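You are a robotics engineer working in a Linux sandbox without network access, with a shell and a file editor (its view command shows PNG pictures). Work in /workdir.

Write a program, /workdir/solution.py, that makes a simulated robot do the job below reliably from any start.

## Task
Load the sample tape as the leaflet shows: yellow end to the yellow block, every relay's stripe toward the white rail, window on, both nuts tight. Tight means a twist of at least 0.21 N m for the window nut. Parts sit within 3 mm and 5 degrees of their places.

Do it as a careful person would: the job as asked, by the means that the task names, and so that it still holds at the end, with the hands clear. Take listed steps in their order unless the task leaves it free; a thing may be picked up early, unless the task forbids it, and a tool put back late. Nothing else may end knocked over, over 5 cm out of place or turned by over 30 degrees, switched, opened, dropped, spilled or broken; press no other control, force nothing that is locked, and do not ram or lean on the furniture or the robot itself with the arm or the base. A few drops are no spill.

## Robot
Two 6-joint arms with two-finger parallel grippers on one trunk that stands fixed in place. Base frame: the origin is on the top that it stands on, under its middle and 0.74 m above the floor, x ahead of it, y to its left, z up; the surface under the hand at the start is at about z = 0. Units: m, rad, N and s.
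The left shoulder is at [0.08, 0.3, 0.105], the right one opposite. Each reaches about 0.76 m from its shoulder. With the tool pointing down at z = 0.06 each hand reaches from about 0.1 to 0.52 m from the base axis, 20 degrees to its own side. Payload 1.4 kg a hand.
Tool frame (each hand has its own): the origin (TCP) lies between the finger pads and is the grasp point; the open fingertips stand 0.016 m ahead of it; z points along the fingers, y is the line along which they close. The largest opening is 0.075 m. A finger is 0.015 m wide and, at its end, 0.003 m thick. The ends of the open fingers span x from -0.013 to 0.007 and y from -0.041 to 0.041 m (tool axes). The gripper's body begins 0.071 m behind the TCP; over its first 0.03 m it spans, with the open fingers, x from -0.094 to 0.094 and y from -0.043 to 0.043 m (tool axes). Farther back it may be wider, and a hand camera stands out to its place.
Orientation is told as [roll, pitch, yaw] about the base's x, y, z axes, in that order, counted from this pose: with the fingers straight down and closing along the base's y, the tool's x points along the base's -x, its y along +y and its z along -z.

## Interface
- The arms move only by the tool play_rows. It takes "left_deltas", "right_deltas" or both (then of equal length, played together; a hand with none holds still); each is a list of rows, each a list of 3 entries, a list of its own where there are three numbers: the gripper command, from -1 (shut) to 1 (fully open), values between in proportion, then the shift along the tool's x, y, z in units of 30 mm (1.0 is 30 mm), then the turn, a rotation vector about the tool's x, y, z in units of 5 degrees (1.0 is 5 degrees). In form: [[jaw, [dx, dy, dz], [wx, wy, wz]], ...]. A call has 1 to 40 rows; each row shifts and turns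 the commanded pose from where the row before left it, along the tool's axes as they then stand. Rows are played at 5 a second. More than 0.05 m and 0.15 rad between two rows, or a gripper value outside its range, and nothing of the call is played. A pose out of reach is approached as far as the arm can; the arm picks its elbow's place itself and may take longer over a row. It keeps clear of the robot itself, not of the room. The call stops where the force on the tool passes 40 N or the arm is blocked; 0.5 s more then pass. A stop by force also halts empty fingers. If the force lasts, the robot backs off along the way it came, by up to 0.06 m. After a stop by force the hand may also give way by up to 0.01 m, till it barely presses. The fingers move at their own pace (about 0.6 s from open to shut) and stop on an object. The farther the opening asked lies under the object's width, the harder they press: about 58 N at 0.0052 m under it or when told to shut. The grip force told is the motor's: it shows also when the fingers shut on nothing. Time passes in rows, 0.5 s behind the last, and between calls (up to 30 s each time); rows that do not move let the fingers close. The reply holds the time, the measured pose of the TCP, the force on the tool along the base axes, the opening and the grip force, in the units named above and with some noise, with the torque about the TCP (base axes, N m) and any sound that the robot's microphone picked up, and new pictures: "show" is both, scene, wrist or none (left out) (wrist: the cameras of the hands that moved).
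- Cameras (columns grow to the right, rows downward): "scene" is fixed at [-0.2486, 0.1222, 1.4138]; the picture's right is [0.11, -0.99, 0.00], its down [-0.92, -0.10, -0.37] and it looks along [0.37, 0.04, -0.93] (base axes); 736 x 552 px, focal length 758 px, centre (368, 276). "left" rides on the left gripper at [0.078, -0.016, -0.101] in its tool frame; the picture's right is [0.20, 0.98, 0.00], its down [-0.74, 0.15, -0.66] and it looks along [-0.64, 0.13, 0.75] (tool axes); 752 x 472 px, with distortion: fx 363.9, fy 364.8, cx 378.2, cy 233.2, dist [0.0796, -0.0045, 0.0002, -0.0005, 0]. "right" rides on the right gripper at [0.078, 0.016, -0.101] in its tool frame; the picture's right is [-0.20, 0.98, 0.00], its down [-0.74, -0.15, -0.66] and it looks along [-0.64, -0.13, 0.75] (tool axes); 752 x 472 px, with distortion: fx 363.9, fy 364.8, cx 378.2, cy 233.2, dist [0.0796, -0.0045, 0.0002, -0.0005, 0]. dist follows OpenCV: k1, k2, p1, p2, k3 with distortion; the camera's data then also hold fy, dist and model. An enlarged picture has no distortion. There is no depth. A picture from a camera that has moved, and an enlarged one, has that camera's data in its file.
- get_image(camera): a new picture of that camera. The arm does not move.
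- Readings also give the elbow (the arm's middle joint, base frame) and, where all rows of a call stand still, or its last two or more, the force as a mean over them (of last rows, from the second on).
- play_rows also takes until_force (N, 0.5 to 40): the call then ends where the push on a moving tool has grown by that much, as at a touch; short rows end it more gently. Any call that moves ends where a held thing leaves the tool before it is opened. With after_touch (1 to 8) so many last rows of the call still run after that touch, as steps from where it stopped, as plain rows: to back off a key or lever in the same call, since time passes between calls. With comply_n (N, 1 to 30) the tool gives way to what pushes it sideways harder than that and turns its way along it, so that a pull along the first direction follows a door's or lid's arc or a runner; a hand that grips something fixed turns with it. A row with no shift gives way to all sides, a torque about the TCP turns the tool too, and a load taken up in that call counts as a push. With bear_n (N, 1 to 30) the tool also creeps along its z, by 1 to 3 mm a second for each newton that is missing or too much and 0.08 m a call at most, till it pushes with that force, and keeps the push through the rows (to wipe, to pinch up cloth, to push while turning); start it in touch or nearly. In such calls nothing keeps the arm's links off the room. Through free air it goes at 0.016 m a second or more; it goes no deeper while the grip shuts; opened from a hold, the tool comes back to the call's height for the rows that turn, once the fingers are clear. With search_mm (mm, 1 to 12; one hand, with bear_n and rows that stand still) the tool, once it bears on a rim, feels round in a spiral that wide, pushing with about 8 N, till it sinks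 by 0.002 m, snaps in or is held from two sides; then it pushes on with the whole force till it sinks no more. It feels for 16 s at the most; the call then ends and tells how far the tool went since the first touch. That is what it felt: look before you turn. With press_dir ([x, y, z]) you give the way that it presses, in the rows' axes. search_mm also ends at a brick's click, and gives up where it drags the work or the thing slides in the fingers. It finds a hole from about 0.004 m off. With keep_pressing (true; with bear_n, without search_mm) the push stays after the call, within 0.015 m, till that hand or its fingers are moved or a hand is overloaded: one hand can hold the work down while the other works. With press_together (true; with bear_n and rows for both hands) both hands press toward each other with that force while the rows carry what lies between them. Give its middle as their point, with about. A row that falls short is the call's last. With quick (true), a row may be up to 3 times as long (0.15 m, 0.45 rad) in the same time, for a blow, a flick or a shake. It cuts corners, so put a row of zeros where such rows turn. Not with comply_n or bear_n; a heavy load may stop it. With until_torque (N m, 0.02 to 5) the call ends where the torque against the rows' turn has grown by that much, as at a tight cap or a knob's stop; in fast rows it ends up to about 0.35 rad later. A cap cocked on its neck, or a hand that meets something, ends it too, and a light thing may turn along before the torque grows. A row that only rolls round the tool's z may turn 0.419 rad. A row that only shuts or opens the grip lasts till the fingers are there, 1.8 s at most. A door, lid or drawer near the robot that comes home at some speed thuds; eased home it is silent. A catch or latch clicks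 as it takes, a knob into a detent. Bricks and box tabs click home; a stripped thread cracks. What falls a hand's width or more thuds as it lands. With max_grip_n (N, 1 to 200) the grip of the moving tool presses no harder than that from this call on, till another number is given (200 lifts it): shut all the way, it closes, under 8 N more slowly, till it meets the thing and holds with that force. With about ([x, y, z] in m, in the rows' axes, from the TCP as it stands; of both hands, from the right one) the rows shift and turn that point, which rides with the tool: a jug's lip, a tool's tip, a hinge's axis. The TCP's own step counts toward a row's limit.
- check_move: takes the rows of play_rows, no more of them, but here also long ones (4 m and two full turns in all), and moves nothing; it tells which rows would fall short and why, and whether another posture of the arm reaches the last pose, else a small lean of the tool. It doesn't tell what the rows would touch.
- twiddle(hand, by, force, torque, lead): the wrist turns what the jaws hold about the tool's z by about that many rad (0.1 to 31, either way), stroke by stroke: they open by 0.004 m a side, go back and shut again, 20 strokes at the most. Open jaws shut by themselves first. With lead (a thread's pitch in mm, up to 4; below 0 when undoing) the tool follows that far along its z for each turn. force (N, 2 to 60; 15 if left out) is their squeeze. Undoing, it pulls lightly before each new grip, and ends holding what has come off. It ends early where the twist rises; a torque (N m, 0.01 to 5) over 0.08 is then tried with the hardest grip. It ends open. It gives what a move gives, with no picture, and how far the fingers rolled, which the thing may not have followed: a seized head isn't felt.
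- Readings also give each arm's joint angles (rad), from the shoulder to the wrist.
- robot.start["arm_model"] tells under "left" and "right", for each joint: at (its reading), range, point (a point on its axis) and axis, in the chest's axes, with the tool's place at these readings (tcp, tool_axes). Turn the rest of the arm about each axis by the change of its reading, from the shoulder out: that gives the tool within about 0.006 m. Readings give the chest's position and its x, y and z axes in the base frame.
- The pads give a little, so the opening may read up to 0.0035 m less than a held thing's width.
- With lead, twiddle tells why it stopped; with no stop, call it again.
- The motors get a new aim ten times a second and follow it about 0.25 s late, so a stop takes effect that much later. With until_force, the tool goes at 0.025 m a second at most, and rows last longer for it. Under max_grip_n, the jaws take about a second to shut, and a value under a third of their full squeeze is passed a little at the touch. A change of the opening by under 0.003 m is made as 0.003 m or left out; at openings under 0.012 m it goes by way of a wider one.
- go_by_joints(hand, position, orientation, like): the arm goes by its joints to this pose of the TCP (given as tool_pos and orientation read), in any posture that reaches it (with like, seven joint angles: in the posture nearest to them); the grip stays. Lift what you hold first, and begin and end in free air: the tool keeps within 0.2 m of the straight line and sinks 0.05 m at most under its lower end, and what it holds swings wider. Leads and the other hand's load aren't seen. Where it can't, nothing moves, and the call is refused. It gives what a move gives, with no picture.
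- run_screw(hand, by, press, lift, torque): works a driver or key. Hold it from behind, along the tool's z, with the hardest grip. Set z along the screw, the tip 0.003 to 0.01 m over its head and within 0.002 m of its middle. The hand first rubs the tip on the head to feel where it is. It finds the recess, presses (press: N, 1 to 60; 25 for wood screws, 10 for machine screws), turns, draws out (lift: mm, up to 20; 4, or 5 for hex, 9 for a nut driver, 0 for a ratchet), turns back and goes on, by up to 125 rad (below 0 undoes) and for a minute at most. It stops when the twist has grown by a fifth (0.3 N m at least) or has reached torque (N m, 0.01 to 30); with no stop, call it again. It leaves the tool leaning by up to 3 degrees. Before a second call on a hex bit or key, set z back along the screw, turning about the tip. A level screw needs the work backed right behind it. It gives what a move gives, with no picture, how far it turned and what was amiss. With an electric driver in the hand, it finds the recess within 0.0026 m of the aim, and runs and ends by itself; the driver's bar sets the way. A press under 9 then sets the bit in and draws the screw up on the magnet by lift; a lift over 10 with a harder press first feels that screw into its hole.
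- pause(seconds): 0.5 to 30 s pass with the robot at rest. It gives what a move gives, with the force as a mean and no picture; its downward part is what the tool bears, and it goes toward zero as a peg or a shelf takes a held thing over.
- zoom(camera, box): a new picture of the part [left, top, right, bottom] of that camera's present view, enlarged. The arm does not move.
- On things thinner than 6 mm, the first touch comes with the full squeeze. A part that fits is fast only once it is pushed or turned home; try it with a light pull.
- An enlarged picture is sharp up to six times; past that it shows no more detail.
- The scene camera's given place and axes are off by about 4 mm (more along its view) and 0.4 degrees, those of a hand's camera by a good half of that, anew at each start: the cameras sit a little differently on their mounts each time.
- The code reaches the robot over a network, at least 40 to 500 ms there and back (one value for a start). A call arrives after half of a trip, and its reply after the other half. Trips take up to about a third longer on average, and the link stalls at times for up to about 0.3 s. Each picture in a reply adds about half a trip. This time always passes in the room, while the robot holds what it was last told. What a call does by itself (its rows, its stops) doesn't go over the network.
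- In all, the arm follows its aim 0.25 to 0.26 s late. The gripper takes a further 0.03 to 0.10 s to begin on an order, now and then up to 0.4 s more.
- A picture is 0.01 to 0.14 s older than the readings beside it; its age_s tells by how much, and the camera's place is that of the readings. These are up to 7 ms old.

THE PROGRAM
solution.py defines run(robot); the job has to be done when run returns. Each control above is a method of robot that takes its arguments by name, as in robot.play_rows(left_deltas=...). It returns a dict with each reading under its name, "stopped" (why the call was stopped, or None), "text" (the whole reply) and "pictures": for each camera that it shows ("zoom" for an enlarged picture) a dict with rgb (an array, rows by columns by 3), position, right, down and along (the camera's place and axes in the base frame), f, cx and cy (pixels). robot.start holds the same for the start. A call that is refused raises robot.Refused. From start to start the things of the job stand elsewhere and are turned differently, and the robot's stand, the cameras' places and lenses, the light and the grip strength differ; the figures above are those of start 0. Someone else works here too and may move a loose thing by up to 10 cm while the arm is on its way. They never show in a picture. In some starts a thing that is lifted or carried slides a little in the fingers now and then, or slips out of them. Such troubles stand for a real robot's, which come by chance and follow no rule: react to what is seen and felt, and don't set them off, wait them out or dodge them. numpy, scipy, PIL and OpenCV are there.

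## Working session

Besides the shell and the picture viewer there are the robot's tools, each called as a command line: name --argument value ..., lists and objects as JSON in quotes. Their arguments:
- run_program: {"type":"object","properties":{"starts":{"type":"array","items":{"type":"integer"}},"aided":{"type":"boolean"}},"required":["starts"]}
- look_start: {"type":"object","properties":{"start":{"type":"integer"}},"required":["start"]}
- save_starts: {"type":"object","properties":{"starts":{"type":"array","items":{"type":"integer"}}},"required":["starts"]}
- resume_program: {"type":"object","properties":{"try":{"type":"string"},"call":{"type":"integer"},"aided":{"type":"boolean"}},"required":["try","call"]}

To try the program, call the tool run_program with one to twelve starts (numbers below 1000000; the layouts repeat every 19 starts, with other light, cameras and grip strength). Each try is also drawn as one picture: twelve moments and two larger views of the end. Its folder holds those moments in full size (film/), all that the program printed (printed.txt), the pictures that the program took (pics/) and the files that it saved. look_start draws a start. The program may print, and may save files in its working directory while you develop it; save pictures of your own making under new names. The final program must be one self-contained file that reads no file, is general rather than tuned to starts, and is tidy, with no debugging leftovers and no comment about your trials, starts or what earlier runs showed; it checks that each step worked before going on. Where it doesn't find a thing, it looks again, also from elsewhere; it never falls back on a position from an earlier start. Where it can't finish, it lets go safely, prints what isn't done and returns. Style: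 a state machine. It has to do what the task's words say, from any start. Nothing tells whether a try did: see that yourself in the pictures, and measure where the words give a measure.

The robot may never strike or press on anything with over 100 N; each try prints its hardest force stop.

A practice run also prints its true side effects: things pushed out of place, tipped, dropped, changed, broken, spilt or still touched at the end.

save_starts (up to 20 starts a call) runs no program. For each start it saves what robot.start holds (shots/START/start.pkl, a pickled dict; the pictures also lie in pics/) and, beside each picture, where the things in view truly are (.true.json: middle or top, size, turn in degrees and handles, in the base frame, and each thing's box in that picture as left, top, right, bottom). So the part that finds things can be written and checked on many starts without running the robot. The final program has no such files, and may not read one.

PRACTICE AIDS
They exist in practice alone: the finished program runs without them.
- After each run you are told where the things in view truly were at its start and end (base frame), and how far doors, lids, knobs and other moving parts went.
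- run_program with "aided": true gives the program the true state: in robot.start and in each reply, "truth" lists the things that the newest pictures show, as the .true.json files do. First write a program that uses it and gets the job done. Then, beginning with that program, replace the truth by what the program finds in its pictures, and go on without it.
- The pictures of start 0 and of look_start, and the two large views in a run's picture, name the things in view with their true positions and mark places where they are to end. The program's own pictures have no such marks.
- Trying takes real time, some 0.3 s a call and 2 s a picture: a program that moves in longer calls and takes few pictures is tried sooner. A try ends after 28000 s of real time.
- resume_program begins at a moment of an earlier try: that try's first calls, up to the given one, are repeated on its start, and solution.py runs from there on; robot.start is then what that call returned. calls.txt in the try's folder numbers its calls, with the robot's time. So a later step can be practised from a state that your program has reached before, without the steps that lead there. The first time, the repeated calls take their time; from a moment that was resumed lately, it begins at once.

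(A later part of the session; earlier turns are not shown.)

```bash
cd /workdir && cat src/kin.py src/vis.py
```

```text
from functools import cached_property

import cv2
import numpy as np
from scipy.optimize import least_squares
from scipy.spatial.transform import Rotation

# ---------------------------------------------------------------- geometry
# Poses are 4 x 4 matrices. The helpers also take stacks of vectors and of poses.

EX, EY, EZ = np.eye(3)
MM, DEG = 0.001, np.pi / 180
TOOL_DOWN = np.diag([-1.0, 1.0, -1.0])


def length(v):
    return np.linalg.norm(v, axis=-1)


def unit(v):
    return np.asarray(v, float) / np.maximum(length(v), 1e-12)[..., None]


def dot(a, b):
    return (a * b).sum(-1)


def wrap(angle):
    return (angle + np.pi) % (2 * np.pi) - np.pi


def around(angle):
    return np.stack([np.cos(angle), np.sin(angle), 0.0 * angle], -1)


def angle_about(axis, a, b):
    return np.arctan2(dot(axis, np.cross(a, b)), dot(a, b) - dot(a, axis) * dot(b, axis))


def frame(R=np.eye(3), p=(0, 0, 0)):
    p = np.asarray(p, float)
    T = np.zeros(np.broadcast_shapes(R.shape[:-2], p.shape[:-1]) + (4, 4))
    T[..., :3, :3], T[..., :3, 3], T[..., 3, 3] = R, p, 1
    return T


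def shift(p):
    return frame(p=p)


def spin(axis, angle, point=(0, 0, 0)):
    """A turn about an axis through a point."""
    vector = np.asarray(angle, float)[..., None] * axis
    R = Rotation.from_rotvec(vector.reshape(-1, 3)).as_matrix().reshape(vector.shape + (3,))
    return frame(R, point - rotate(R, point))


def rotate(T, vectors):
    R, vectors = T[..., :3, :3], np.asarray(vectors, float)
    return vectors @ R.T if R.ndim == 2 else np.einsum("...ij,...j->...i", R, vectors)


def carry(T, points):
    return rotate(T, points) + T[..., :3, 3]


def inverse(T):
    R = np.swapaxes(T[..., :3, :3], -1, -2)
    return frame(R, -rotate(R, T[..., :3, 3]))


def twist(T):
    return np.r_[T[:3, 3], Rotation.from_matrix(T[:3, :3]).as_rotvec()]


def untwist(step):
    return frame(cv2.Rodrigues(np.array(step[3:], float))[0], step[:3])


def between(A, B, share):
    return A @ untwist(share * twist(inverse(A) @ B))


def apart(A, B):
    """Distance and angle between two poses."""
    step = twist(inverse(A) @ B)
    return length(step[:3]), length(step[3:])


def lean(T):
    """The angle between a pose's z axis and the vertical."""
    return np.arccos(np.clip(T[..., 2, 2], -1, 1))


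def heading(T):
    return np.arctan2(T[..., 1, 0], T[..., 0, 0])


class Kinematics:
    """One arm: a vertical joint, three parallel ones, and two that meet in the wrist."""
    USED = [0, 1, 3, 4, 5, 6]

    def __init__(self, model, chest):
        self.q0 = np.array(model["at"])[self.USED]
        self.low, self.high = np.array(model["range"])[self.USED].T
        self.points = np.array(model["point"])[self.USED] + chest
        self.axes = unit(np.array(model["axis"])[self.USED])
        self.tool0 = frame(Rotation.from_matrix(np.array(model["tool_axes"]).T).as_matrix(), model["tcp"] + chest)
        p, a = self.points, self.axes
        along = np.linalg.lstsq(np.column_stack([a[4], -a[5]]), p[5] - p[4], rcond=None)[0]
        self.wrist0 = p[4] + along[0] * a[4]
        self.base = p[0] * [1, 1, 0]

    def links(self, q):
        links = [np.eye(4)]
        for k in range(6):
            links.append(links[-1] @ spin(self.axes[k], q[..., k] - self.q0[k], self.points[k]))
        return links[1:]

    def tool(self, q):
        return self.links(q)[-1] @ self.tool0

    def joints(self, T):
        """Joint angles for a tool pose, without regard to their ranges. Too far away, the elbow is straight."""
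        p, a, n = self.points, self.axes, self.axes[1]
        moved = T @ inverse(self.tool0)
        d1 = angle_about(a[0], self.wrist0 - p[0], carry(moved, self.wrist0) - p[0])
        d1 = wrap(self.q0[0] + d1) - self.q0[0]
        moved = spin(a[0], -d1, p[0]) @ moved
        roll = rotate(moved, a[5])
        pitch = angle_about(n, a[4], np.sign(a[4] @ np.cross(n, a[5])) * np.cross(n, roll))
        pitched = spin(n, pitch)
        reach = carry(moved, self.wrist0) - rotate(pitched, self.wrist0 - p[3]) - p[1]
        upper, fore = p[2] - p[1], p[3] - p[2]
        l1, l2, l3 = (length(np.cross(n, v)) for v in (upper, fore, reach))
        bend = angle_about(n, upper, fore)
        d3 = np.sign(bend) * np.arccos(np.clip((l3 * l3 - l1 * l1 - l2 * l2) / (2 * l1 * l2), -1, 1)) - bend
        d2 = angle_about(n, upper + rotate(spin(n, d3), fore), reach)
        d5 = angle_about(a[4], a[5], rotate(inverse(pitched), roll))
        d6 = angle_about(a[5], a[4], rotate(inverse(pitched @ spin(a[4], d5)) @ moved, a[4]))
        return self.q0 + np.stack([d1, d2, d3, wrap(pitch - d2 - d3), d5, d6], -1)

    def margin(self, q):
        """How far the joint that is nearest to an end of its range is from it."""
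        return np.minimum(q - self.low, self.high - q).min(-1)


# ---------------------------------------------------------------- pictures and the shapes in them

WARM, PALE, DARK, BLUE = range(4)


def ramp(value, low, high):
    return np.clip((value - low) / (high - low), 0, 1)


def camera_pose(data):
    axes = np.column_stack([data["right"], data["down"], data["along"]])
    return frame(Rotation.from_matrix(axes).as_matrix(), data["position"])


def sample(image, pixels):
    pixels = np.asarray(pixels, np.float32)
    flat = pixels.reshape(len(pixels), -1, 2)
    values = cv2.remap(image, flat[..., 0], flat[..., 1], cv2.INTER_LINEAR, borderMode=cv2.BORDER_REPLICATE)
    return values.reshape(pixels.shape[:-1] + image.shape[2:])


def directions(tone):
    """For each of eight directions, how much of an edge lies across it at or next to each pixel."""
    gx, gy = cv2.Sobel(tone, -1, 1, 0) / 4, cv2.Sobel(tone, -1, 0, 1) / 4
    xx, xy, yy = dot(gx, gx), dot(gx, gy), dot(gy, gy)
    strength, angle = (xx + yy) / (xx + yy + 0.15 ** 2), 0.5 * np.arctan2(2 * xy, xx - yy)
    layers = (cv2.dilate(strength * np.cos(angle - k * np.pi / 8) ** 8, np.ones((3, 3), np.uint8)) for k in range(8))
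    return np.array([cv2.GaussianBlur(layer, (0, 0), 0.8) for layer in layers], np.float32)


def direction_index(across):
    return np.round(np.arctan2(across[..., 1], across[..., 0]) * 8 / np.pi).astype(int) % 8


class Picture:
    """A picture without distortion, with the place of its camera."""

    def __init__(self, data):
        self.rgb, self.pose = data["rgb"], camera_pose(data)
        self.f, self.centre = data["f"], np.array([data["cx"], data["cy"]]) - 0.5
        self.height, self.width = self.rgb.shape[:2]
        self.hidden = np.zeros((self.height, self.width), np.uint8)
        self.tone = cv2.GaussianBlur(np.log(self.rgb.astype(np.float32) + 40), (0, 0), 0.7)
        self.layers = {}

    @cached_property
    def colours(self):
        """How orange or yellow, how white, how black and how blue each pixel is."""
        r, g, b = cv2.split(cv2.GaussianBlur(self.rgb.astype(np.float32), (0, 0), 0.7))
        least, most = np.minimum(np.minimum(r, g), b), np.maximum(np.maximum(r, g), b)
        return cv2.merge([ramp((r - b) / (r + 15), 0.27, 0.42) * ramp((r + 5) / (g + 5), 0.88, 0.98),
                          ramp(least, 90, 210) * ramp(least / (most + 1), 0.7, 0.85),
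                          ramp(most, 90, 40), ramp((b - r) / (b + 15), 0.25, 0.45) * ramp((b + 5) / (g + 5), 1.05, 1.25)])

    @property
    def eye(self):
        return self.pose[:3, 3]

    def scale(self, point):
        """Pixels to a millimetre at a point."""
        return MM * self.f / length(point - self.eye)

    def pixels(self, points):
        """Pixels of points that are given in the camera's axes."""
        return self.centre + self.f * points[..., :2] / np.maximum(points[..., 2:], 1e-3)

    def project(self, points):
        return self.pixels(carry(inverse(self.pose), points))

    def rays(self, pixels):
        xy = (np.asarray(pixels, float) - self.centre) / self.f
        return rotate(self.pose, np.concatenate([xy, np.ones_like(xy[..., :1])], -1))

    def at_height(self, pixels, z):
        rays = self.rays(pixels)
        return self.eye + rays * (z - self.eye[2]) / np.minimum(rays[..., 2:], -1e-3)

    def shows(self, pixels, border=3):
        u, v = np.moveaxis(np.round(pixels).astype(int), -1, 0)
        inside = (u >= border) & (v >= border) & (u < self.width - border) & (v < self.height - border)
        return inside & (self.hidden[np.clip(v, 0, self.height - 1), np.clip(u, 0, self.width - 1)] == 0)

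    def sees(self, points, others=()):
        """Which of the points are in view and not behind one of the other things."""
        seen = self.shows(self.project(points)) & (dot(points - self.eye, self.pose[:3, 2]) > 0.02)
        for other in others:
            back = inverse(other.pose)
            seen &= ~other.shape.covers(carry(back, points), carry(back, self.eye))
        return seen

    def swung(self, pose, step):
        """The pose turned about the camera so that it appears shifted by so many pixels."""
        pixel = self.project(pose[:3, 3])
        return spin(np.cross(unit(self.rays(pixel)), unit(self.rays(pixel + step))), 1.0, self.eye) @ pose


class Shape:
    """A part's edges (points with the two faces that meet there), coloured spots and convex solids, drawn up in mm."""

    def __init__(self, spacing):
        self.spacing, self.rows, self.paints, self.solids = spacing, [], [], []

    def edge(self, a, b, n1, n2=None, weight=1.0, smooth=False):
        a, b = np.asarray(a, float), np.asarray(b, float)
        count = max(1, int(round(length(b - a) / self.spacing)))
        for s in (np.arange(count) + 0.5) / count:
            self.rows.append(np.r_[MM * (a + s * (b - a)), unit(b - a), n1, n1 if n2 is None else n2, smooth, weight])

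    def outline(self, corners, normal, weight=1.0):
        for a, b in zip(corners, corners[1:] + corners[:1]):
            self.edge(a, b, normal, weight=weight)

    def patch(self, x0, x1, y0, y1, z, weight=1.0):
        self.outline([(x0, y0, z), (x1, y0, z), (x1, y1, z), (x0, y1, z)], EZ, weight)

    def paint(self, low, high, normal, colour, present=1, spacing=None):
        """A flat field, between two corners, that has a colour or lacks it."""
        size = np.subtract(high, low)
        counts = np.maximum(np.round(np.abs(size) / (spacing or 2 * self.spacing)), 1).astype(int)
        area = np.prod(np.abs(size[size != 0])) / counts.prod()
        for cell in np.ndindex(*counts):
            self.paints.append(np.r_[MM * (low + size * (np.array(cell) + 0.5) / counts), normal, colour, present, area])

    def block(self, low, high):
        self.solids.append((np.vstack([np.eye(3), -np.eye(3)]), MM * np.r_[np.maximum(low, high), -np.minimum(low, high)]))

    def box(self, low, high, bevel=0.0, foot=0.3, weight=1.0):
        low, high = np.minimum(low, high), np.maximum(low, high)
        ends = {-1: low + bevel, 1: high - bevel}
        self.block(low + bevel / 2, high - bevel / 2)
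        for k in range(3):
            i, j = (k + 1) % 3, (k + 2) % 3
            for si, sj in ((-1, -1), (-1, 1), (1, -1), (1, 1)):
                a = np.zeros(3)
                a[i], a[j] = ends[si][i], ends[sj][j]
                b = a.copy()
                a[k], b[k] = ends[-1][k], ends[1][k]
                n1, n2 = si * np.eye(3)[i], sj * np.eye(3)[j]
                share = weight * (foot if (n1 + n2)[2] < 0 else 1.0)
                if share and bevel:
                    for n in (n1, n2):
                        self.edge(a + bevel * n, b + bevel * n, n, unit(n1 + n2), share)
                elif share:
                    self.edge(a, b, n1, n2, share)

    def ring(self, x, y, z, radius, face1, face2, weight=1.0):
        """A circle between two faces, each given by the outward and the upward part of its normal."""
        count = max(12, int(round(2 * np.pi * radius / self.spacing)))
        for out in around(np.arange(count) * 2 * np.pi / count):
            normals = [unit(r * out + h * EZ) for r, h in (face1, face2)]
            self.rows.append(np.r_[MM * (np.array([x, y, z]) + radius * out), np.cross(EZ, out), normals[0], normals[1], 0, weight])

    def lathe(self, x, y, profile, weights):
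        """A round body from its (radius, height) points, lowest first, with a weight for the circle at each."""
        faces = [(0, -1)] + [(z1 - z0, r0 - r1) for (r0, z0), (r1, z1) in zip(profile, profile[1:])] + [(0, 1)]
        for k, (radius, z) in enumerate(profile):
            if weights[k]:
                self.ring(x, y, z, radius, faces[k], faces[k + 1], weights[k])
        step, axis, sides = np.pi / 24, np.array([x, y, 0]), around(np.arange(12) * np.pi / 6)
        for (r0, z0), (r1, z1) in zip(profile, profile[1:]):
            if r0 == r1:
                for a in np.arange(48) * step:
                    p = axis + r0 * around(a)
                    self.edge(p + z0 * EZ, p + z1 * EZ, around(a - step / 2), around(a + step / 2), smooth=True)
                self.solids.append((np.vstack([sides, EZ, -EZ]), MM * np.r_[sides @ axis + 0.95 * r0, z1, -z0]))

    def finish(self):
        rows, paints = np.array(self.rows), np.array(self.paints).reshape(-1, 9)
        self.points, self.tangents, self.n1, self.n2 = (rows[:, i:i + 3] for i in (0, 3, 6, 9))
        self.smooth, self.weight = rows[:, 12] > 0, rows[:, 13]
        self.spots, self.spot_normals = paints[:, :3], paints[:, 3:6]
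        self.colour, self.present, self.area = paints[:, 6].astype(int), paints[:, 7], paints[:, 8]
        self.low, self.high = self.points.min(0), self.points.max(0)
        return self

    def gap(self, points):
        """About how far each point is from the solids; below zero inside one."""
        return np.min([(points @ normals.T - offsets).max(-1) for normals, offsets in self.solids], 0)

    def covers(self, points, eye):
        """Which of the points lie behind one of the solids, seen from the eye."""
        sight, distance = unit(eye - points), length(eye - points)
        covered = np.zeros(len(points), bool)
        for normals, offsets in self.solids:
            rate, room = sight @ normals.T, offsets - 1e-4 - points @ normals.T
            t = room / np.where(np.abs(rate) < 1e-9, 1e-9, rate)
            covered |= np.maximum(np.where(rate < 0, t, 0).max(1), 0) < np.where(rate >= 0, t, distance[:, None]).min(1)
        return covered

    def visible(self, eye):
        """Indices of the edge points that can be seen from the eye."""
        d1, d2 = dot(self.n1, eye - self.points), dot(self.n2, eye - self.points)
        index = np.flatnonzero((d1 * d2 < 0) | ((d1 > 0) & ~self.smooth))
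        return index[~self.covers(self.points[index], eye)]

    def colouring(self, picture, pose, others=()):
        """For each colour of the shape that is in view, how well the picture bears it out, from 0 to 1."""
        if not len(self.spots):
            return {}
        eye, spots = carry(inverse(pose), picture.eye), carry(pose, self.spots)
        weight = self.area * np.maximum(dot(self.spot_normals, unit(eye - self.spots)) - 0.1, 0) * picture.sees(spots, others)
        found = sample(picture.colours, picture.project(spots))[np.arange(len(spots)), self.colour]
        agree = weight * (1 - np.abs(found - self.present))
        fields = {key: (self.colour == key[0]) & (self.present == key[1]) for key in set(zip(self.colour, self.present))}
        return {key: agree[field].sum() / weight[field].sum() for key, field in fields.items() if weight[field].sum() > 8}


class Edges:
    """The edge points of a shape as one picture should show them."""

    def __init__(self, picture, shape, pose, others=()):
        self.picture, self.seen = picture, inverse(picture.pose) @ pose
        index = shape.visible(inverse(self.seen)[:3, 3])
        self.index = index[picture.sees(carry(pose, shape.points[index]), others)]
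        self.points, self.weight = shape.points[self.index], shape.weight[self.index]
        self.local = carry(self.seen, self.points)
        self.pixels = picture.pixels(self.local)
        self.along = unit(picture.pixels(carry(self.seen, self.points + 1e-4 * shape.tangents[self.index])) - self.pixels)
        self.across = self.along[:, ::-1] * [-1, 1]

    def match(self, reach):
        """For each point, the offset to the likeliest edge within reach pixels and the trust in it."""
        line = self.pixels[:, None] + np.arange(-reach - 2, reach + 3)[None, :, None] * self.across[:, None]
        tone = sum(sample(self.picture.tone, line + s * self.along[:, None]) for s in (-1.5, 0, 1.5)) / 3
        strength = length(tone[:, 2:] - tone[:, :-2])
        left, mid, right = strength[:, :-2], strength[:, 1:-1], strength[:, 2:]
        steps = np.arange(-reach, reach + 1)
        trust = np.where((mid >= left) & (mid > right), mid ** 2 / (mid ** 2 + 0.1 ** 2), 0)
        best = np.argmax(trust * mid ** 0.4 * np.exp(-0.5 * (steps / (0.6 * reach)) ** 2), 1)
        left, mid, right, trust = (a[np.arange(len(best)), best] for a in (left, mid, right, trust))
        return steps[best] + np.clip(0.5 * (right - left) / np.maximum(2 * mid - left - right, 1e-6), -0.5, 0.5), trust

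    def slopes(self):
        """Pixels across each edge for a shift and a turn of the shape in its own axes."""
        (x, y, z), (nx, ny) = self.local.T, self.across.T
        push = (self.picture.f / z)[:, None] * np.column_stack([nx, ny, -(nx * x + ny * y) / z]) @ self.seen[:3, :3]
        return np.hstack([push, np.cross(self.points, push)])

    def slide(self, reach, shrink):
        """The shift, within reach pixels, that lays the points best on the picture's edges, and how well they lie."""
        picture, n = self.picture, int(reach / shrink) + 1
        if len(self.index) < 10:
            return np.zeros(2), 0.0
        if shrink not in picture.layers:
            picture.layers[shrink] = directions(cv2.resize(picture.tone, None, fx=1 / shrink, fy=1 / shrink, interpolation=cv2.INTER_AREA))
        layers = np.pad(picture.layers[shrink], ((0, 0), (n, n + 1), (n, n + 1)), constant_values=0.15)
        total = np.zeros((2 * n + 1, 2 * n + 1), np.float32)
        for k, (u, v), weight in zip(direction_index(self.across), ((self.pixels + 0.5) / shrink).astype(int), self.weight):
            total += weight * layers[k, v:v + 2 * n + 1, u:u + 2 * n + 1]
        v, u = np.unravel_index(np.argmax(total), total.shape)
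        return shrink * np.array([u - n, v - n], float), total[v, u] / self.weight.sum()


class Fit:
    """The pose near a guess in which a shape's edges lie best on the edges in the pictures; its score goes from 0 to 1."""

    def __init__(self, pictures, shape, guess, reaches, slack=(0.02,) * 3 + (0.3,) * 3, axes=np.eye(3), others=()):
        scaled = np.kron(np.eye(2), axes) / np.array(slack)[:, None]
        pose, prior = guess, scaled.T @ scaled
        self.pose, self.score, self.count, self.information = guess, 0.0, 0, prior
        for reach in reaches:
            views = [edges for edges in (Edges(picture, shape, pose, others) for picture in pictures) if len(edges.index) > 3]
            if not views:
                return
            offset, trust = map(np.concatenate, zip(*(edges.match(reach) for edges in views)))
            slopes, weight = np.vstack([edges.slopes() for edges in views]), np.concatenate([edges.weight for edges in views])
            drift, step, width = twist(inverse(guess) @ pose), np.zeros(6), 0.35 * reach
            for _ in range(4):
                w = weight * trust / (1 + ((offset - slopes @ step) / width) ** 2) ** 2 / (4 * width ** 2 + 2)
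                information = slopes.T @ (slopes * w[:, None]) + prior
                step = np.linalg.solve(information, slopes.T @ (w * offset) - prior @ drift)
            pose = pose @ untwist(step)
        self.pose, self.count, self.information = pose, len(offset), information
        self.score = float(weight @ (trust * np.exp(-0.5 * ((offset - slopes @ step) / (0.6 * reaches[-1])) ** 2)) / weight.sum())
```

```bash
cd /workdir && cat src/parts.py src/hand.py src/rec.py
```

```text
# ---------------------------------------------------------------- the parts

STUD_X, STUD_TOP, BLOCK_TOP, PLATE_TOP = 0.122, 0.0585, 0.0375, 0.016
STRIP_HEIGHT, POCKET_PITCH = 0.021, 0.024


def jig_shape(spacing=3):
    """x from the yellow to the black block, y toward the white rail, z = 0 at the table."""
    s = Shape(spacing)
    s.box((-138, -45, 2), (138, 45, 16), 1.5)
    for end in (-1, 1):
        s.box((end * 106.5, -28, 14), (end * 138, 28, 37.5), 1.0, foot=0)
        s.box((end * 26, 15.15, 14), (end * 106.5, 43.15, 35.8), 0.8, foot=0)
        s.box((end * 26, -15.15, 14), (end * 106.5, -27.15, 35.8), 0.8, foot=0)
        s.lathe(end * 122, 0, [(4, 37.5), (4, 56.9), (3, 58.5)], (0.3, 0.5, 1))
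        s.paint((end * 30, 18, 35.8), (end * 103, 40, 35.8), EZ, PALE, spacing=12)
        s.paint((end * 109, -25, 37.5), (end * 135, 25, 37.5), EZ, WARM, end < 0, 7)
    s.patch(-136.5, -100.4, -41.5, -32.5, 16)
    return s.finish()


def strip_shape(spacing=2):
    """x from the yellow end on, z = 0 under the pockets."""
    s = Shape(spacing)
    s.patch(-106, 106, -22, 22, 21)
    s.block((-106, -22, 20.5), (106, 22, 21))
    for x in (np.arange(8) - 3.5) * 24:
        s.patch(x - 9.3, x + 9.3, -13.3, 13.3, 21)
        s.box((x - 9.85, -13.8, 0), (x + 9.85, 13.8, 20), foot=1, weight=0.3)
    s.edge((-94.2, -18, 21), (-94.2, 18, 21), EZ)
    for side in (-1, 1):
        s.edge((-106, side * 18, 21), (-94.2, side * 18, 21), EZ)
        s.paint((side * 96, -16, 21), (side * 104, 16, 21), EZ, WARM, side < 0)
    return s.finish()


def window_shape(spacing=3):
    s = Shape(spacing)
    for side in (-1, 1):
        s.box((-136, side * 26, 0), (136, side * 23, 5.1), 0.5, foot=1)
        s.box((side * 136, -23, 0), (side * 133, 23, 5.1), 0.5, foot=1, weight=2)
        s.ring(side * 122, 0, 5, 4.9, (0, 1), (0, 1), 0.5)
        s.paint((-134, side * 24, 5.1), (134, side * 25, 5.1), EZ, BLUE, spacing=12)
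    s.lathe(0, 0, [(8, 5), (8, 9), (11, 11), (11, 23), (9, 25)], (1, 0, 2, 2, 2))
    return s.finish()


def relay_shape(spacing=1):
    """The origin in its middle, the stripe toward +y."""
    s, x, y, z = Shape(spacing), 7.5, 6.5, 3.4
    s.box((-x, -12, -8.2), (x, 12, 9), 0.8, foot=1)
    s.edge((-7, y, 9), (7, y, 9), EZ, weight=2)
    s.edge((-7, 12, z), (7, 12, z), EY, weight=2)
    for side in (-1, 1):
        s.edge((side * x, y, z), (side * x, y, 8.2), side * EX, weight=2)
        s.edge((side * x, y, z), (side * x, 11.2, z), side * EX, weight=2)
        s.paint((side * x, -12, -8), (side * x, 12, z), side * EX, WARM, spacing=3.5)
        s.paint((side * x, -12, z), (side * x, y, 9), side * EX, WARM, spacing=3)
        s.paint((side * x, y, z), (side * x, 12, 9), side * EX, PALE, spacing=2.7)
    s.paint((-x, -12, 9), (x, y, 9), EZ, WARM, spacing=3)
    s.paint((-x, -12, -8), (x, -12, 9), -EY, WARM, spacing=3.3)
    s.paint((-x, 12, -8), (x, 12, z), EY, WARM, spacing=3.3)
    s.paint((-x, y, 9), (x, 12, 9), EZ, PALE, spacing=2.7)
    s.paint((-x, 12, z), (x, 12, 9), EY, PALE, spacing=2.7)
    s.paint((-x, -12, -8.5), (x, 12, -8.5), -EZ, DARK, spacing=4)
    return s.finish()


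def nut_shape(spacing=0.8):
    """The origin in the middle of its axis, the hub toward -z."""
    s = Shape(spacing)
    s.lathe(0, 0, [(9, -9), (9, -2.91), (14.55, -2.9), (14.55, 9)], (0.5, 0, 1, 1))
    s.ring(0, 0, 9, 4.24, (0, 1), (0, 1), 3)
    s.ring(0, 0, -9, 4.24, (0, -1), (0, -1), 3)
    return s.finish()


def leaflet_shape(spacing=6):
    """The origin in the middle of its foot; it leans back toward +y."""
    s = Shape(spacing)
    face = unit([0, -265, 134])
    s.outline([(-210, 0, 1), (210, 0, 1), (210, 134, 265), (-210, 134, 265)], face)
    s.solids.append((np.array([EX, -EX, EY, EZ, face]), MM * np.array([210, 210, 193, 265, 0])))
    return s.finish()


def body_shape():
    """The trunk and the feet of the arms."""
    s = Shape(50)
    s.lathe(0, 0, [(53, 0), (53, 55)], (1, 1))
    s.lathe(0, 0, [(28, 0), (28, 900)], (1, 1))
    for side in (-1, 1):
        s.lathe(60, 300 * side, [(50, 0), (50, 80), (82, 81), (82, 380)], (1, 0, 0, 1))
    return s.finish()


PITCHES = wrap(np.arange(24) * 15 * DEG)
TIP = MM * np.array([0.8, 0, 16])
FACES = np.array([np.eye(4), spin(EY, np.pi / 2), spin(EY, -np.pi / 2), spin(EX, np.pi / 2), spin(EX, -np.pi / 2), spin(EX, np.pi)])


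class Kind:
    """A kind of thing: its shape, and the fit score from which a sighting of it is believed."""

    def __init__(self, name, shape, belief=0.5, roughness=0.5):
        self.name, self.shape, self.belief, self.roughness = name, shape, belief, roughness
        self.hull = shape.points[::max(1, len(shape.points) // 60)]
        self.size = length(shape.high - shape.low)
        self.small = self.size < 0.06

    def held(self, yaws, widths, tip, force, faces=1, twins=1):
        """Its grips, by yaw and pitch: their widths (mm), the height of the fingertips in it (mm) and the squeeze (N).
        It can be set down on so many faces, and looks the same in so many turns."""
        upright = np.cos(PITCHES) > 0.8
        heights = MM * np.where(upright, tip + 5.5 * np.abs(np.sin(PITCHES)), 0)
        turned = spin(EZ, DEG * np.array(yaws))[:, None] @ frame(TOOL_DOWN) @ spin(EY, PITCHES)
        self.grips = shift(heights[:, None] * EZ) @ turned @ shift(-TIP)
        self.awkward = np.where(upright | self.small, 0.0, np.inf)
        self.widths, self.force = MM * np.resize(widths, len(yaws)), force
        self.faces, self.twins = FACES[:faces], spin(EZ, np.arange(twins) * 2 * np.pi / twins)
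        return self

    def foot(self, pose):
        """The height of its lowest point in a pose."""
        return (pose[..., 2, :3] @ self.shape.points.T).min(-1) + pose[..., 2, 3]


BODY, LEAFLET, JIG = Kind("robot", body_shape()), Kind("leaflet", leaflet_shape()), Kind("jig", jig_shape(), 0.4)
STRIP = Kind("strip", strip_shape()).held((0, 180), 44, 13, 8)
RELAY = Kind("relay", relay_shape()).held((0, 90, 180, 270), (24, 15), 0, 20, faces=5)
WINDOW = Kind("window", window_shape()).held(range(0, 360, 30), 22, 10, 30, twins=2)
NUT = Kind("nut", nut_shape(), 0.6, 1.1).held(range(0, 360, 30), 30, -2, 20, faces=2, twins=12)


# ---------------------------------------------------------------- the hand

# Sections of a finger in the tool's axes, in mm: z, x of the sloping edge, thickness. Its straight edge faces the camera.
FINGER = np.array([(14.5, -4.8, 2.4), (8.5, -10.3, 3.6), (0.5, -17.4, 5.0), (-7.5, -22.8, 6.3), (-15.5, -28.7, 8.4),
                   (-25.5, -37, 12.8), (-37.5, -49, 17.8), (-47.5, -62, 22.0), (-58, -84, 25), (-68, -94, 25)])
FINGER_FRONT, FULL_OPENING = 6.3, 0.075
PAD = np.array([0.0, 0.0, 0.0105])


def finger_corners(opening):
    """Corners of the sections of both fingers: finger, section, corner, xyz."""
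    return MM * np.array([[[(x, side * (opening / MM / 2 + y), z) for x in (back, FINGER_FRONT) for y in (0, thick)]
                           for z, back, thick in FINGER] for side in (-1, 1)])


def finger_shape(opening):
    """The outlines of the fingers that the hand's own camera sees."""
    s = Shape(1.5)
    for side, corners in zip((-1, 1), finger_corners(opening) / MM):
        for k in range(7):
            s.edge(corners[k, 3], corners[k + 1, 3], EX, side * EY)
        for k in range(4):
            s.edge(corners[k, 0], corners[k + 1, 0], -side * EY, unit(0.7 * EZ - EX))
        s.edge(corners[0, 0] + EX, corners[0, 2] - EX, -side * EY, EZ, 2)
        s.edge(corners[0, 2] - EZ / 2, corners[0, 3] - EZ / 2, EX, EZ, 6)
    return s.finish()


def hide_fingers(picture, opening):
    corners = finger_corners(opening)
    pieces = [finger[k:k + 2] for finger in corners for k in range(len(FINGER) - 1)]
    pieces.append(MM * np.array([(x, y, z) for x in (-94, 12) for y in (-66, 66) for z in (-66, -90)]))
    for piece in pieces:
        pixels = picture.project(carry(picture.tool, piece.reshape(-1, 3)))
        hull = cv2.convexHull(np.clip(pixels, -9000, 9000).astype(np.int32))
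        cv2.fillConvexPoly(picture.hidden, hull, 1)
        cv2.polylines(picture.hidden, [hull], True, 1, int(3 + picture.f / 90))


def hand_points(opening):
    """Points on the fingers, the hand, its camera and the wrist, and the room that each should keep."""
    corners = finger_corners(opening)
    corners[:, 0, :, 2] += 1.5 * MM
    fingers = np.concatenate([corners[:, :3].reshape(-1, 3), corners[:, 3:, 1::2].reshape(-1, 3),
                              corners[:, 1:6, 1::2].mean(2).reshape(-1, 3)])
    body = [(x, y, -85) for x in (-90, -40, 10) for y in (-45, 45)]
    body += [(x, y, z) for x in (65, 92) for y in (-28, 28) for z in (-90, -115)]
    body += [(-44 + x, y, z) for x, y in ((-60, 0), (40, 0), (0, -45), (0, 45)) for z in (-140, -200)]
    points = np.vstack([fingers, MM * np.array(body)])
    return points, np.clip(-0.12 * points[:, 2], 0, 0.012)


# ---------------------------------------------------------------- recognising a part at close range

def tilts(angles, ways):
    """Rotations that lean the vertical by each of the angles in so many ways."""
    return np.concatenate([np.eye(4)[None]] + [spin(around(np.arange(ways) * 2 * np.pi / ways), np.full(ways, a * DEG)) for a in angles])


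def warm_blobs(picture, scale):
    """Middles (pixels) and areas (square mm) of the orange or yellow patches. Pieces that a stripe parts count as one."""
    mask = ((picture.colours[..., WARM] > 0.5) & (picture.hidden == 0)).astype(np.uint8)
    _, labels = cv2.connectedComponents((cv2.distanceTransform(1 - mask, cv2.DIST_L2, 3) < 4 * scale).astype(np.uint8))
    v, u = np.nonzero(mask)
    counts, columns, rows = (np.bincount(labels[v, u], weights)[1:] for weights in (None, u, v))
    return np.column_stack([columns, rows]) / counts[:, None], counts / scale ** 2


def relay_guesses(picture, place):
    """Poses of a relay that explain the orange patch nearest to a place, and the white beside it."""
    middles, areas = warm_blobs(picture, picture.scale(place))
    likely = np.flatnonzero((areas > 120) & (areas < 1400))
    if not len(likely):
        return []
    nearest = likely[np.argmin(length(middles[likely] - picture.project(place)))]
    place, shape = picture.at_height(middles[nearest], place[2]), RELAY.shape
    poses = shift(place) @ (tilts((17, 34), 8)[:, None, None] @ spin(EZ, np.arange(24) * 15 * DEG)[:, None] @ FACES).reshape(-1, 4, 4)
    pixels = picture.project(carry(poses[:, None], shape.spots))
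    sight = unit(picture.eye - place)
    weight = shape.area * np.maximum(rotate(poses[:, None], shape.spot_normals) @ sight, 0) / dot(sight, -picture.pose[:3, 2]) ** 3
    warm = weight * (shape.colour == WARM)
    steps = middles[nearest] - (warm[..., None] * pixels).sum(1) / np.maximum(warm.sum(1), 1)[:, None]
    colours = sample(picture.colours, pixels + steps[:, None])
    shared = dot(warm, colours[..., WARM])
    rest = weight - warm
    borne = dot(rest, colours[:, np.arange(len(shape.spots)), shape.colour] - colours[..., WARM] - 0.3)
    scores = (shared + 0.5 * borne) / (warm.sum(1) + areas[nearest] - shared)
    guesses = []
    for k in np.argsort(-scores)[:150]:
        if len(guesses) < 8 and all(apart(poses[k], guess)[1] > 25 * DEG for guess in guesses):
            guesses.append(picture.swung(poses[k], steps[k]))
    return guesses


def nut_guesses(picture, place):
    """Poses of a nut near a place whose outlines lie best on the picture's edges."""
    scale = picture.scale(place)
    poses = shift(place) @ np.concatenate([tilts((17, 34, 51, 90), 10), FACES[5:]])
    found = [Edges(picture, NUT.shape, pose).slide(22 * scale, max(2, int(round(scale)))) for pose in poses]
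    order = np.argsort([-score for _, score in found])
    return [picture.swung(poses[k], found[k][0]) for k in {0, *order[:6]}]


def slid(picture, kind, pose, reach, others=()):
    """The pose moved across the picture, by up to reach mm, to where the outlines lie best."""
    scale = picture.scale(pose[:3, 3])
    return picture.swung(pose, Edges(picture, kind.shape, pose, others).slide(reach * scale, max(2, int(round(scale))))[0])


def refine(picture, kind, guess, reach, others=(), **options):
    """Fits a part from a guess that is within reach mm. Colours that the picture belies lower the score."""
    scale = picture.scale(guess[:3, 3])
    last = max(2, kind.roughness * scale)
    reaches = np.round(np.geomspace(max(reach * scale, last + 1), last, 4 + int(reach))).astype(int)
    fit = Fit([picture], kind.shape, guess, reaches, others=others, **options)
    fit.score *= ramp(fit.count, 10, 40)
    if kind is RELAY:
        fit.score *= np.prod([0.4 + 0.6 * ramp(agree, 0, 0.7) for agree in kind.shape.colouring(picture, fit.pose, others).values()])
    return fit


def best_fit(picture, kind, guesses, reach, others=(), **options):
    """The best of the fits from several guesses. Near twin edges can hold a fit back, so it is also tried nearer and farther."""
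    best = max((refine(picture, kind, guess, reach, others, **options) for guess in guesses), key=lambda fit: fit.score)
    nudges = [shift(share * (best.pose[:3, 3] - picture.eye)) @ best.pose for share in (-0.025, 0.025) if kind.small]
    return max([best] + [refine(picture, kind, guess, 1, others, **options) for guess in nudges], key=lambda fit: fit.score)


def levelled(pose):
    """The pose turned to lie flat on its lowest face."""
    up = FACES[np.argmax(FACES[:, 2, :3] @ pose[2, :3]), 2, :3]
    axis = np.cross(up, pose[2, :3])
    return pose @ spin(unit(axis), np.arcsin(min(length(axis), 1)))


def recognise(picture, thing, others=()):
    """Fits a small thing that may be turned any way, or a long one that may be a little off."""
    kind = thing.kind
    if not kind.small:
        guesses = [slid(picture, kind, thing.pose @ spin(EZ, a * DEG), 11, others) for a in (0, -3, 3)]
        return best_fit(picture, kind, guesses + [thing.pose], 6, others)
    guesses = (relay_guesses if kind is RELAY else nut_guesses)(picture, thing.place) + [slid(picture, kind, thing.pose, 8, others)]
    fit = best_fit(picture, kind, guesses, 3, others)
    flat = best_fit(picture, kind, [levelled(fit.pose)], 2, others, slack=[0.02] * 3 + [0.6 * DEG] * 3)
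    if flat.score > fit.score - 0.04:
        fit = flat
    if kind is NUT:
        axis = fit.pose[:3, 2]
        fit.pose = fit.pose @ spin(EZ, angle_about(axis, fit.pose[:3, 0], EX if abs(axis[2]) > 0.99 else np.cross(EZ, axis)))
    return fit
```

```bash
cd /workdir && cat src/arm.py src/plan.py
```

```text
# ---------------------------------------------------------------- the arms

class Trouble(Exception):
    """A step did not go as it should."""


class Thing:
    def __init__(self, kind, pose):
        self.kind, self.shape, self.pose = kind, kind.shape, pose

    @property
    def place(self):
        return self.pose[:3, 3]


class Room:
    """What is known to stand on the table."""

    def __init__(self):
        self.things = [Thing(BODY, np.eye(4))]

    def unevenness(self, points):
        return 0

    def gap(self, points, without=(), floor=True):
        """How far each point is from the table and the things on it, up to 5 cm."""
        gap = np.minimum(points[..., 2] + (0 if floor else 1), 0.05)
        for thing in self.things:
            if thing not in without:
                local = carry(inverse(thing.pose), points)
                near = ((local > thing.shape.low - 0.05) & (local < thing.shape.high + 0.05)).all(-1)
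                gap[near] = np.minimum(gap[near], thing.shape.gap(local[near]))
        return gap


# An arm's errors: offsets of its six joints, their give under load, the shift of its foot, and a twist of its tool.
GIVE = DEG * np.array([0, 0.1, 0.08, 0.33, 0.2, 0.2])
ERROR_SPREAD = np.r_[DEG * np.array([1, 1.2, 1.2, 2, 2, 3, 0.001, 0.1, 0.1, 0.3, 0.5, 0.5]), [2 * MM] * 3, [MM] * 3, [0.2 * DEG] * 3]
LINK_MASS = (0, 1.0, 0.9, 0.4, 0.35, 0.7)
PARKED = DEG * np.array([-45, -16, 91, 80, 60, 60])


class Arm:
    """One arm. `read` is the tool's pose as the motors tell it, `pose` where the tool is reckoned to be in truth."""

    def __init__(self, robot, side, room):
        self.robot, self.side, self.room = robot, side, room
        self.kin = Kinematics(robot.start["arm_model"][side], np.array(robot.start["chest position"]))
        self.errors, self.lead = np.zeros(len(ERROR_SPREAD)), np.zeros(6)
        self.take(robot.start)
        self.lens = robot.start["pictures"][side]
        self.mount = inverse(self.read) @ camera_pose(self.lens)
        self.aim, self.adrift, self.jaw = self.read, True, FULL_OPENING
        self.held, self.in_hand = None, None

    def take(self, reply):
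        side = self.side
        self.read = frame(Rotation.from_euler("xyz", reply[side + "_orientation"]).as_matrix() @ TOOL_DOWN, reply[side + "_tool_pos"])
        self.q, self.opening, self.reply = self.kin.joints(self.read), reply[side + "_opening"], reply

    def bend(self, q, errors):
        """By how much the joints truly stand off their readings."""
        kin = self.kin
        links = kin.links(q)
        centres = [*((kin.points[k] + kin.points[k + 1]) / 2 for k in range(3)), (kin.points[3] + kin.wrist0) / 2,
                   kin.wrist0, kin.wrist0 + 0.07 * kin.tool0[:3, 2]]
        mass, moment, load = 0, 0, np.zeros(q.shape)
        for k in range(5, 0, -1):
            mass, moment = mass + LINK_MASS[k], moment + LINK_MASS[k] * carry(links[k], centres[k])
            load[..., k] = dot(rotate(links[k], kin.axes[k]), np.cross(moment - mass * carry(links[k], kin.points[k]), -9.81 * EZ))
        return errors[:6] + (GIVE + errors[6:12]) * load

    def true_pose(self, q, errors=None):
        errors = self.errors if errors is None else errors
        return shift(errors[12:15]) @ self.kin.tool(q + self.bend(q, errors)) @ untwist(errors[15:])

    def joints(self, pose):
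        """The readings at which the tool truly has this pose."""
        q = self.kin.joints(shift(-self.errors[12:15]) @ pose @ inverse(untwist(self.errors[15:])))
        return q - self.bend(q - self.errors[:6], self.errors)

    @property
    def pose(self):
        return self.true_pose(self.q)

    def strain(self, pose):
        """0 for a pose in easy reach, growing toward the ends of the joints' ranges, and infinite beyond."""
        q = self.joints(pose)
        margin = np.minimum(self.kin.margin(q), (q[..., 2] - 12 * DEG) / 2)
        return np.where((margin > 4 * DEG) & (np.abs(q[..., 0]) < 125 * DEG), np.exp(-margin / (7 * DEG)), np.inf)

    def play(self, aims, **options):
        """Commands the tool through these poses, in the motors' terms, one row each."""
        for first in range(0, len(aims), 40):
            rows = []
            for aim in aims[first:first + 40]:
                step, self.aim = twist(inverse(self.aim) @ aim), aim
                rows.append([float(np.clip(2 * self.jaw / FULL_OPENING - 1, -1, 1)), (step[:3] / 0.03).tolist(), (step[3:] / (5 * DEG)).tolist()])
            self.take(self.robot.play_rows(**{self.side + "_deltas": rows}, **options))
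            if self.reply["stopped"] or "short by" in self.reply["text"]:
                self.aim, self.adrift, self.lead = self.read, True, np.zeros(6)
                raise Trouble("the %s arm stopped: %s" % (self.side, self.reply["stopped"] or "out of reach"))

    def steps(self, q0, q1, stride=0.04, angle=0.13):
        """Joint angles from q0 to q1, near enough to each other for rows."""
        T = self.kin.tool(np.linspace(q0, q1, 9))
        moves = inverse(T[:-1]) @ T[1:]
        count = 8 * max(length(moves[:, :3, 3]).max() / stride, Rotation.from_matrix(moves[:, :3, :3]).magnitude().max() / angle)
        return np.linspace(q0, q1, int(count) + 2)[1:]

    def outline(self):
        """Points of the hand and of what it holds, in the tool's axes, and the room that each should keep."""
        points, room = hand_points(max(self.jaw, self.opening))
        if self.held:
            extra = carry(self.in_hand, self.held.kind.hull)
            points, room = np.vstack([points, extra]), np.r_[room, np.zeros(len(extra))]
        return points, room

    def hindrance(self, poses):
        """Zero for tool poses in reach and clear of things, else large."""
        points, keep = self.outline()
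        clear = (self.room.gap(carry(poses[:, None], points), [self.held]) - keep).min(1) > 0.005
        return 100 * ~clear + 200 * np.isinf(self.strain(poses))

    def travel(self, goal):
        """Goes to a pose, or to joint angles, by the shortest of several routes that keeps clear of things."""
        if self.adrift:
            self.take(self.robot.go_by_joints(hand=self.side, position=self.aim[:3, 3].tolist(),
                                              orientation=Rotation.from_matrix(self.aim[:3, :3] @ TOOL_DOWN).as_euler("xyz").tolist()))
            self.adrift = False
        start, end = self.kin.joints(self.aim), goal if goal.ndim == 1 else self.joints(goal)
        points, _ = self.outline()

        def raised(q, height):
            T = self.true_pose(q)
            return np.clip(self.joints(shift(max(height - T[2, 3], 0) * EZ) @ T), self.kin.low + 5 * DEG, self.kin.high - 5 * DEG)

        def tucked(q):
            return np.r_[np.clip(q[0], -90 * DEG, 50 * DEG), DEG * np.array([-5, 95, 80, 90]), q[5]]

        def cost(path):
            T = self.true_pose(path)
            where = carry(T[:, None], points)
            gap = np.minimum(self.room.gap(where, [self.held]), where[..., 2] - 0.03)
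            wanted = np.minimum(0.03, np.minimum(*(gap[k].min() + 0.3 * length(where - where[k]).max(1) for k in (0, -1))))
            return len(path) + 4000 * np.maximum(wanted - gap.min(1), 0).max()

        routes = [[]] + [[raised(start, h), raised(end, h)] for h in (0.11, 0.15)]
        routes.append([raised(start, 0.13), tucked(start), tucked(end), raised(end, 0.13)])
        routes = [list(zip([start] + via, via + [end])) for via in routes]
        route = min(routes, key=lambda legs: cost(np.vstack([start] + [self.steps(a, b, 0.02, 0.1) for a, b in legs])))
        self.lead = np.zeros(6)
        self.play(self.kin.tool(np.vstack([self.steps(a, b) for a, b in route] + [end])))

    def aim_for(self, pose):
        aim = self.kin.tool(self.joints(pose))
        return frame(untwist(self.lead)[:3, :3] @ aim[..., :3, :3], aim[..., :3, 3] + self.lead[:3])

    def glide(self, goal, stride=0.012, **options):
        """Goes straight to a pose nearby."""
        start, end = self.aim, self.aim_for(goal)
        distance, angle = apart(start, end)
        count = int(max(distance / stride, angle / 0.08)) + 1
        self.play([between(start, end, (k + 1) / count) for k in range(count)], **options)

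    def lower(self, goal):
        """Goes gently down, leading the command by as much as the joints' friction holds the tool back."""
        self.lead[2] = min(self.lead[2], -3 * MM)
        self.glide(goal, 0.004)

    def miss(self, goal):
        """The shift and the turn, in the base's axes, from where the tool is to a pose."""
        pose = self.pose
        return np.r_[goal[:3, 3] - pose[:3, 3], twist(goal @ inverse(pose))[3:]]

    def settle(self, goal, side=MM, height=MM, angle=DEG, tries=5):
        """Goes to a pose nearby and leads the command until the soft joints have truly got there."""
        self.glide(goal)
        for left in range(tries, -1, -1):
            miss = self.miss(goal)
            off = np.repeat([length(miss[:2]) > side, abs(miss[2]) > height, length(miss[3:]) > angle], (2, 1, 3))
            if not off.any() or not left:
                return not off.any()
            self.lead = np.clip(self.lead + 0.85 * off * miss, *np.outer((-1, 1), [9 * MM] * 3 + [1.5 * DEG] * 3))
            self.glide(goal)

    def fingers(self, opening, **options):
        self.jaw = opening
        self.play([self.aim], **options)

    def look(self, point=None, span=None):
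        """A picture from the hand's camera: its whole view, or a span of so many metres about a point."""
        height, width = self.lens["rgb"].shape[:2]
        size = np.array([width, height], float)
        corner = np.zeros(2)
        if point is not None:
            x, y, z = carry(inverse(self.pose @ self.mount), point)
            z = max(z, 0.05)
            part = size * np.clip(span * self.lens["f"] / z / height, 1 / 6, 1)
            middle = np.array([self.lens["cx"], self.lens["cy"]]) + self.lens["f"] * np.array([x, y]) / z
            corner, size = np.clip(middle - part / 2, 0, size - part), part
        reply = self.robot.zoom(camera=self.side, box=[int(v) for v in (*corner, *(corner + size))])
        picture = Picture(reply["pictures"]["zoom"])
        picture.arm, picture.q, picture.opening = self, self.q, self.opening
        self.register(picture)
        return picture

    def register(self, picture):
        """Gives a picture of this arm its camera's true place and marks what the hand hides in it."""
        picture.tool = self.true_pose(picture.q)
        picture.pose = picture.tool @ self.mount
        picture.hidden[:] = 0
        hide_fingers(picture, picture.opening)

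    def find_mount(self, pictures):
        """Finds how the camera sits on the hand from the fingers in its pictures."""
        for picture in pictures:
            picture.pose = self.mount
            picture.hidden[:] = 0
        fit = Fit(pictures, finger_shape(pictures[0].opening), np.eye(4), (16, 12, 8, 6, 4, 3, 2), [3 * MM] * 3 + [0.25 * DEG] * 3)
        if fit.score > 0.4:
            self.mount = inverse(fit.pose) @ self.mount
        for picture in pictures:
            self.register(picture)
        return fit

    def viewpoints(self, point, distances):
        """Tool poses in reach from which the camera has a point in clear view, their joint angles, and how flat each view is."""
        yaw, way, tilt, distance = (a.ravel() for a in np.meshgrid(
            np.arange(0, 360, 20) * DEG, np.arange(0, 360, 45) * DEG, np.array([0, 14, 28, 42]) * DEG, distances))
        R = (spin(around(way), tilt) @ spin(EZ, yaw))[:, :3, :3] @ TOOL_DOWN
        T = frame(R, point - rotate(R, carry(self.mount, distance[:, None] * unit([0, -0.3, 1]))))
        T = T[((tilt > 0) | (way == 0)) & (self.strain(T) < 0.5)]
        points, room = self.outline()
        eye = carry(T, self.mount[:3, 3])
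        sight = point + np.linspace(0.4, 1, 7)[:, None] * (eye - point)[:, None]
        where = carry(T[:, None], points)
        clear = ((self.room.gap(where, [self.held]) - room).min(1) > 0.018) & (where[..., 2].min(1) > 0.055)
        clear &= self.room.gap(sight, [self.held]).min(1) > 0.01
        return T[clear], self.joints(T[clear]), np.arccos(unit(eye - point)[clear, 2])


def calibrate(arms, sightings, jig):
    """Finds the arms' errors and the jig's pose from sightings of it: (picture, fit, its pose in the camera's axes)."""
    count = len(ERROR_SPREAD)
    play = np.diag(np.square([MM] * 3 + [0.2 * DEG] * 3))
    whiten = np.array([np.linalg.inv(np.linalg.cholesky(np.linalg.inv(fit.information) + play)) for _, fit, _ in sightings])
    owner = np.array([arms.index(picture.arm) for picture, _, _ in sightings])
    q, seen = np.array([picture.q for picture, _, _ in sightings]), np.array([pose for _, _, pose in sightings])

    def jig_pose(x):
        return shift([x[-3], x[-2], 0]) @ spin(EZ, x[-1])

    def misfit(x):
        off = np.zeros((len(q), 4, 4))
        for k, arm in enumerate(arms):
            mine = owner == k
            if mine.any():
                off[mine] = inverse(jig_pose(x)) @ arm.true_pose(q[mine], ERROR_SPREAD * x[k * count:(k + 1) * count]) @ arm.mount @ seen[mine]
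        off = np.einsum("nij,nj->ni", whiten, np.hstack([off[:, :3, 3], Rotation.from_matrix(off[:, :3, :3]).as_rotvec()]))
        return np.r_[(off / (1 + dot(off, off)[:, None] / 40) ** 0.25).ravel(), x[:-3]]

    x = least_squares(misfit, np.r_[np.concatenate([arm.errors / ERROR_SPREAD for arm in arms]), jig.place[:2], heading(jig.pose)], x_scale="jac").x
    for k, arm in enumerate(arms):
        arm.errors = ERROR_SPREAD * x[k * count:(k + 1) * count]
    jig.pose = jig_pose(x)
    return misfit(x)[:6 * len(q)].reshape(-1, 6)


# ---------------------------------------------------------------- choosing a grip, and where to change it

BACK_OFF, LIFT = shift(-0.035 * EZ), shift(0.035 * EZ)
FINGER_ROOM = 0.016
HOP = 1.5


def efforts(arm, thing, poses):
    """The cost of holding a thing in each of the poses with each of its grips; infinite where the hand cannot."""
    kind = thing.kind
    T = poses[:, None, None] @ kind.grips
    tilt = np.pi - lean(T)
    cost = np.where((tilt < 52 * DEG) & (np.abs(T[..., 2, 1]) < 0.6), kind.awkward + 0.8 * tilt ** 2 + T[..., 2, 1] ** 2, np.inf)
    some = np.nonzero(np.isfinite(cost))
    cost[some] += arm.strain(T[some]) + np.maximum(arm.strain(T[some] @ BACK_OFF), arm.strain(LIFT @ T[some]))
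    some = np.nonzero(np.isfinite(cost))
    points, keep = map(np.array, zip(*(hand_points(width + FINGER_ROOM) for width in kind.widths)))
    spare = (arm.room.gap(carry(T[some][:, None], points[some[1]]), [thing]) - keep[some[1]]).min(1, initial=1)
    cost[some] += np.where(spare > 0, 0.3 * np.exp(-spare / 0.004), np.inf)
    return cost


def resting_poses(arms, thing):
    """Poses in which a thing can be put down between the arms, clear of everything else."""
    kind, room = thing.kind, arms[0].room
    spots = np.mgrid[0.13:0.41:0.02, -0.3:0.35:0.02, 0.05:0.06:1].reshape(3, -1).T
    free = room.gap(spots * [1, 1, 0.2], [thing], floor=False)
    rank = np.max([length(spots - arm.kin.base) for arm in arms], 0) + 5 * (0.05 - free) + room.unevenness(spots)
    chosen = []
    for k in np.argsort(rank):
        if len(chosen) < (8 if kind.small else 20) and all(length(spots[k] - spot) > 0.07 for spot in chosen):
            chosen.append(spots[k])
    poses = (shift(chosen)[:, None, None] @ spin(EZ, np.arange(12) * 30 * DEG)[:, None] @ kind.faces).reshape(-1, 4, 4)
    poses[:, 2, 3] -= kind.foot(poses)
    return poses[room.gap(carry(poses[:, None], kind.hull), [thing], floor=False).min(1) > 0.015]


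class Plan:
    """The arm and the grip for a thing's next move, and its goal: the seat, or a rest from which it is taken anew."""

    def __init__(self, arms, thing, seat, spoiled=()):
        kind = thing.kind
        lying = shift(max(-kind.foot(thing.pose), 0) * EZ) @ thing.pose
        taking = np.array([efforts(arm, thing, lying[None])[0] for arm in arms])
        for grip in spoiled:
            taking[grip] += 0.5
        seating = np.array([efforts(arm, thing, seat.poses(seat.release)) for arm in arms]) + seat.awkward
        direct = onward = seating.min(1)
        if (taking + direct).min() > taking.min() + HOP:
            rests = resting_poses(arms, thing)
            holding = np.array([efforts(arm, thing, rests) for arm in arms])
            tipped = np.array([holding, np.roll(holding, -1, -1) + 0.4, np.roll(holding, 1, -1) + 0.4])[:3 if kind is RELAY else 1]
            putting = tipped.min(0) + HOP
            for _ in range(4 if len(rests) else 0):
                via = putting + (holding + onward[:, None]).min((0, 2, 3))[:, None, None]
                onward = np.minimum(direct, via.min(1))
        self.choice = a, y, p = np.unravel_index(np.argmin(taking + onward), taking.shape)
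        self.cost = (taking + onward)[a, y, p]
        self.arm, self.grip, self.width = arms[a], kind.grips[y, p], kind.widths[y]
        self.twin, self.rest = np.argmin(seating[a, :, y, p]), None
        if onward[a, y, p] < direct[a, y, p]:
            k = np.argmin(via[a, :, y, p])
            other = (p + (0, 1, -1)[np.argmin(tipped[:, a, k, y, p])]) % len(PITCHES)
            self.rest = rests[k] @ kind.grips[y, other] @ inverse(self.grip)


class Seat:
    """A part's place in the jig or in the part of another seat. The part meets that from `entry` above its place,
    and is let go `release` above it."""

    def __init__(self, name, kind, base, place, entry, release, awkward=0.0):
        self.name, self.kind, self.base, self.place = name, kind, base, np.array(place)
        self.entry, self.release, self.awkward = entry, release, awkward
        self.thing = None

    @property
    def pose(self):
        return self.thing.pose

    def poses(self, height=0.0):
        return self.base.pose @ shift(self.place + height * EZ) @ self.kind.twins


def leaflet_steps(jig):
    """The seats in the order of the leaflet."""
    strip = Seat("the strip", STRIP, jig, (0, 0, PLATE_TOP), 0.02, 0.0)
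    relays = [Seat("relay %d" % (k + 1), RELAY, strip, ((k - 3.5) * POCKET_PITCH, 0, 0.0095), 0.0205, 0.0128) for k in range(8)]
    window = Seat("the window", WINDOW, jig, (0, 0, BLOCK_TOP), STUD_TOP - BLOCK_TOP, 0.0)
    plumb = np.where(PITCHES == 0, 0, np.inf)
    nuts = [Seat("the nut at the %s block" % end, NUT, jig, (x, 0, BLOCK_TOP + 0.014), 0.016, 0.012, plumb)
            for end, x in (("yellow", -STUD_X), ("black", STUD_X))]
    return [strip, *relays, window, *nuts]
```

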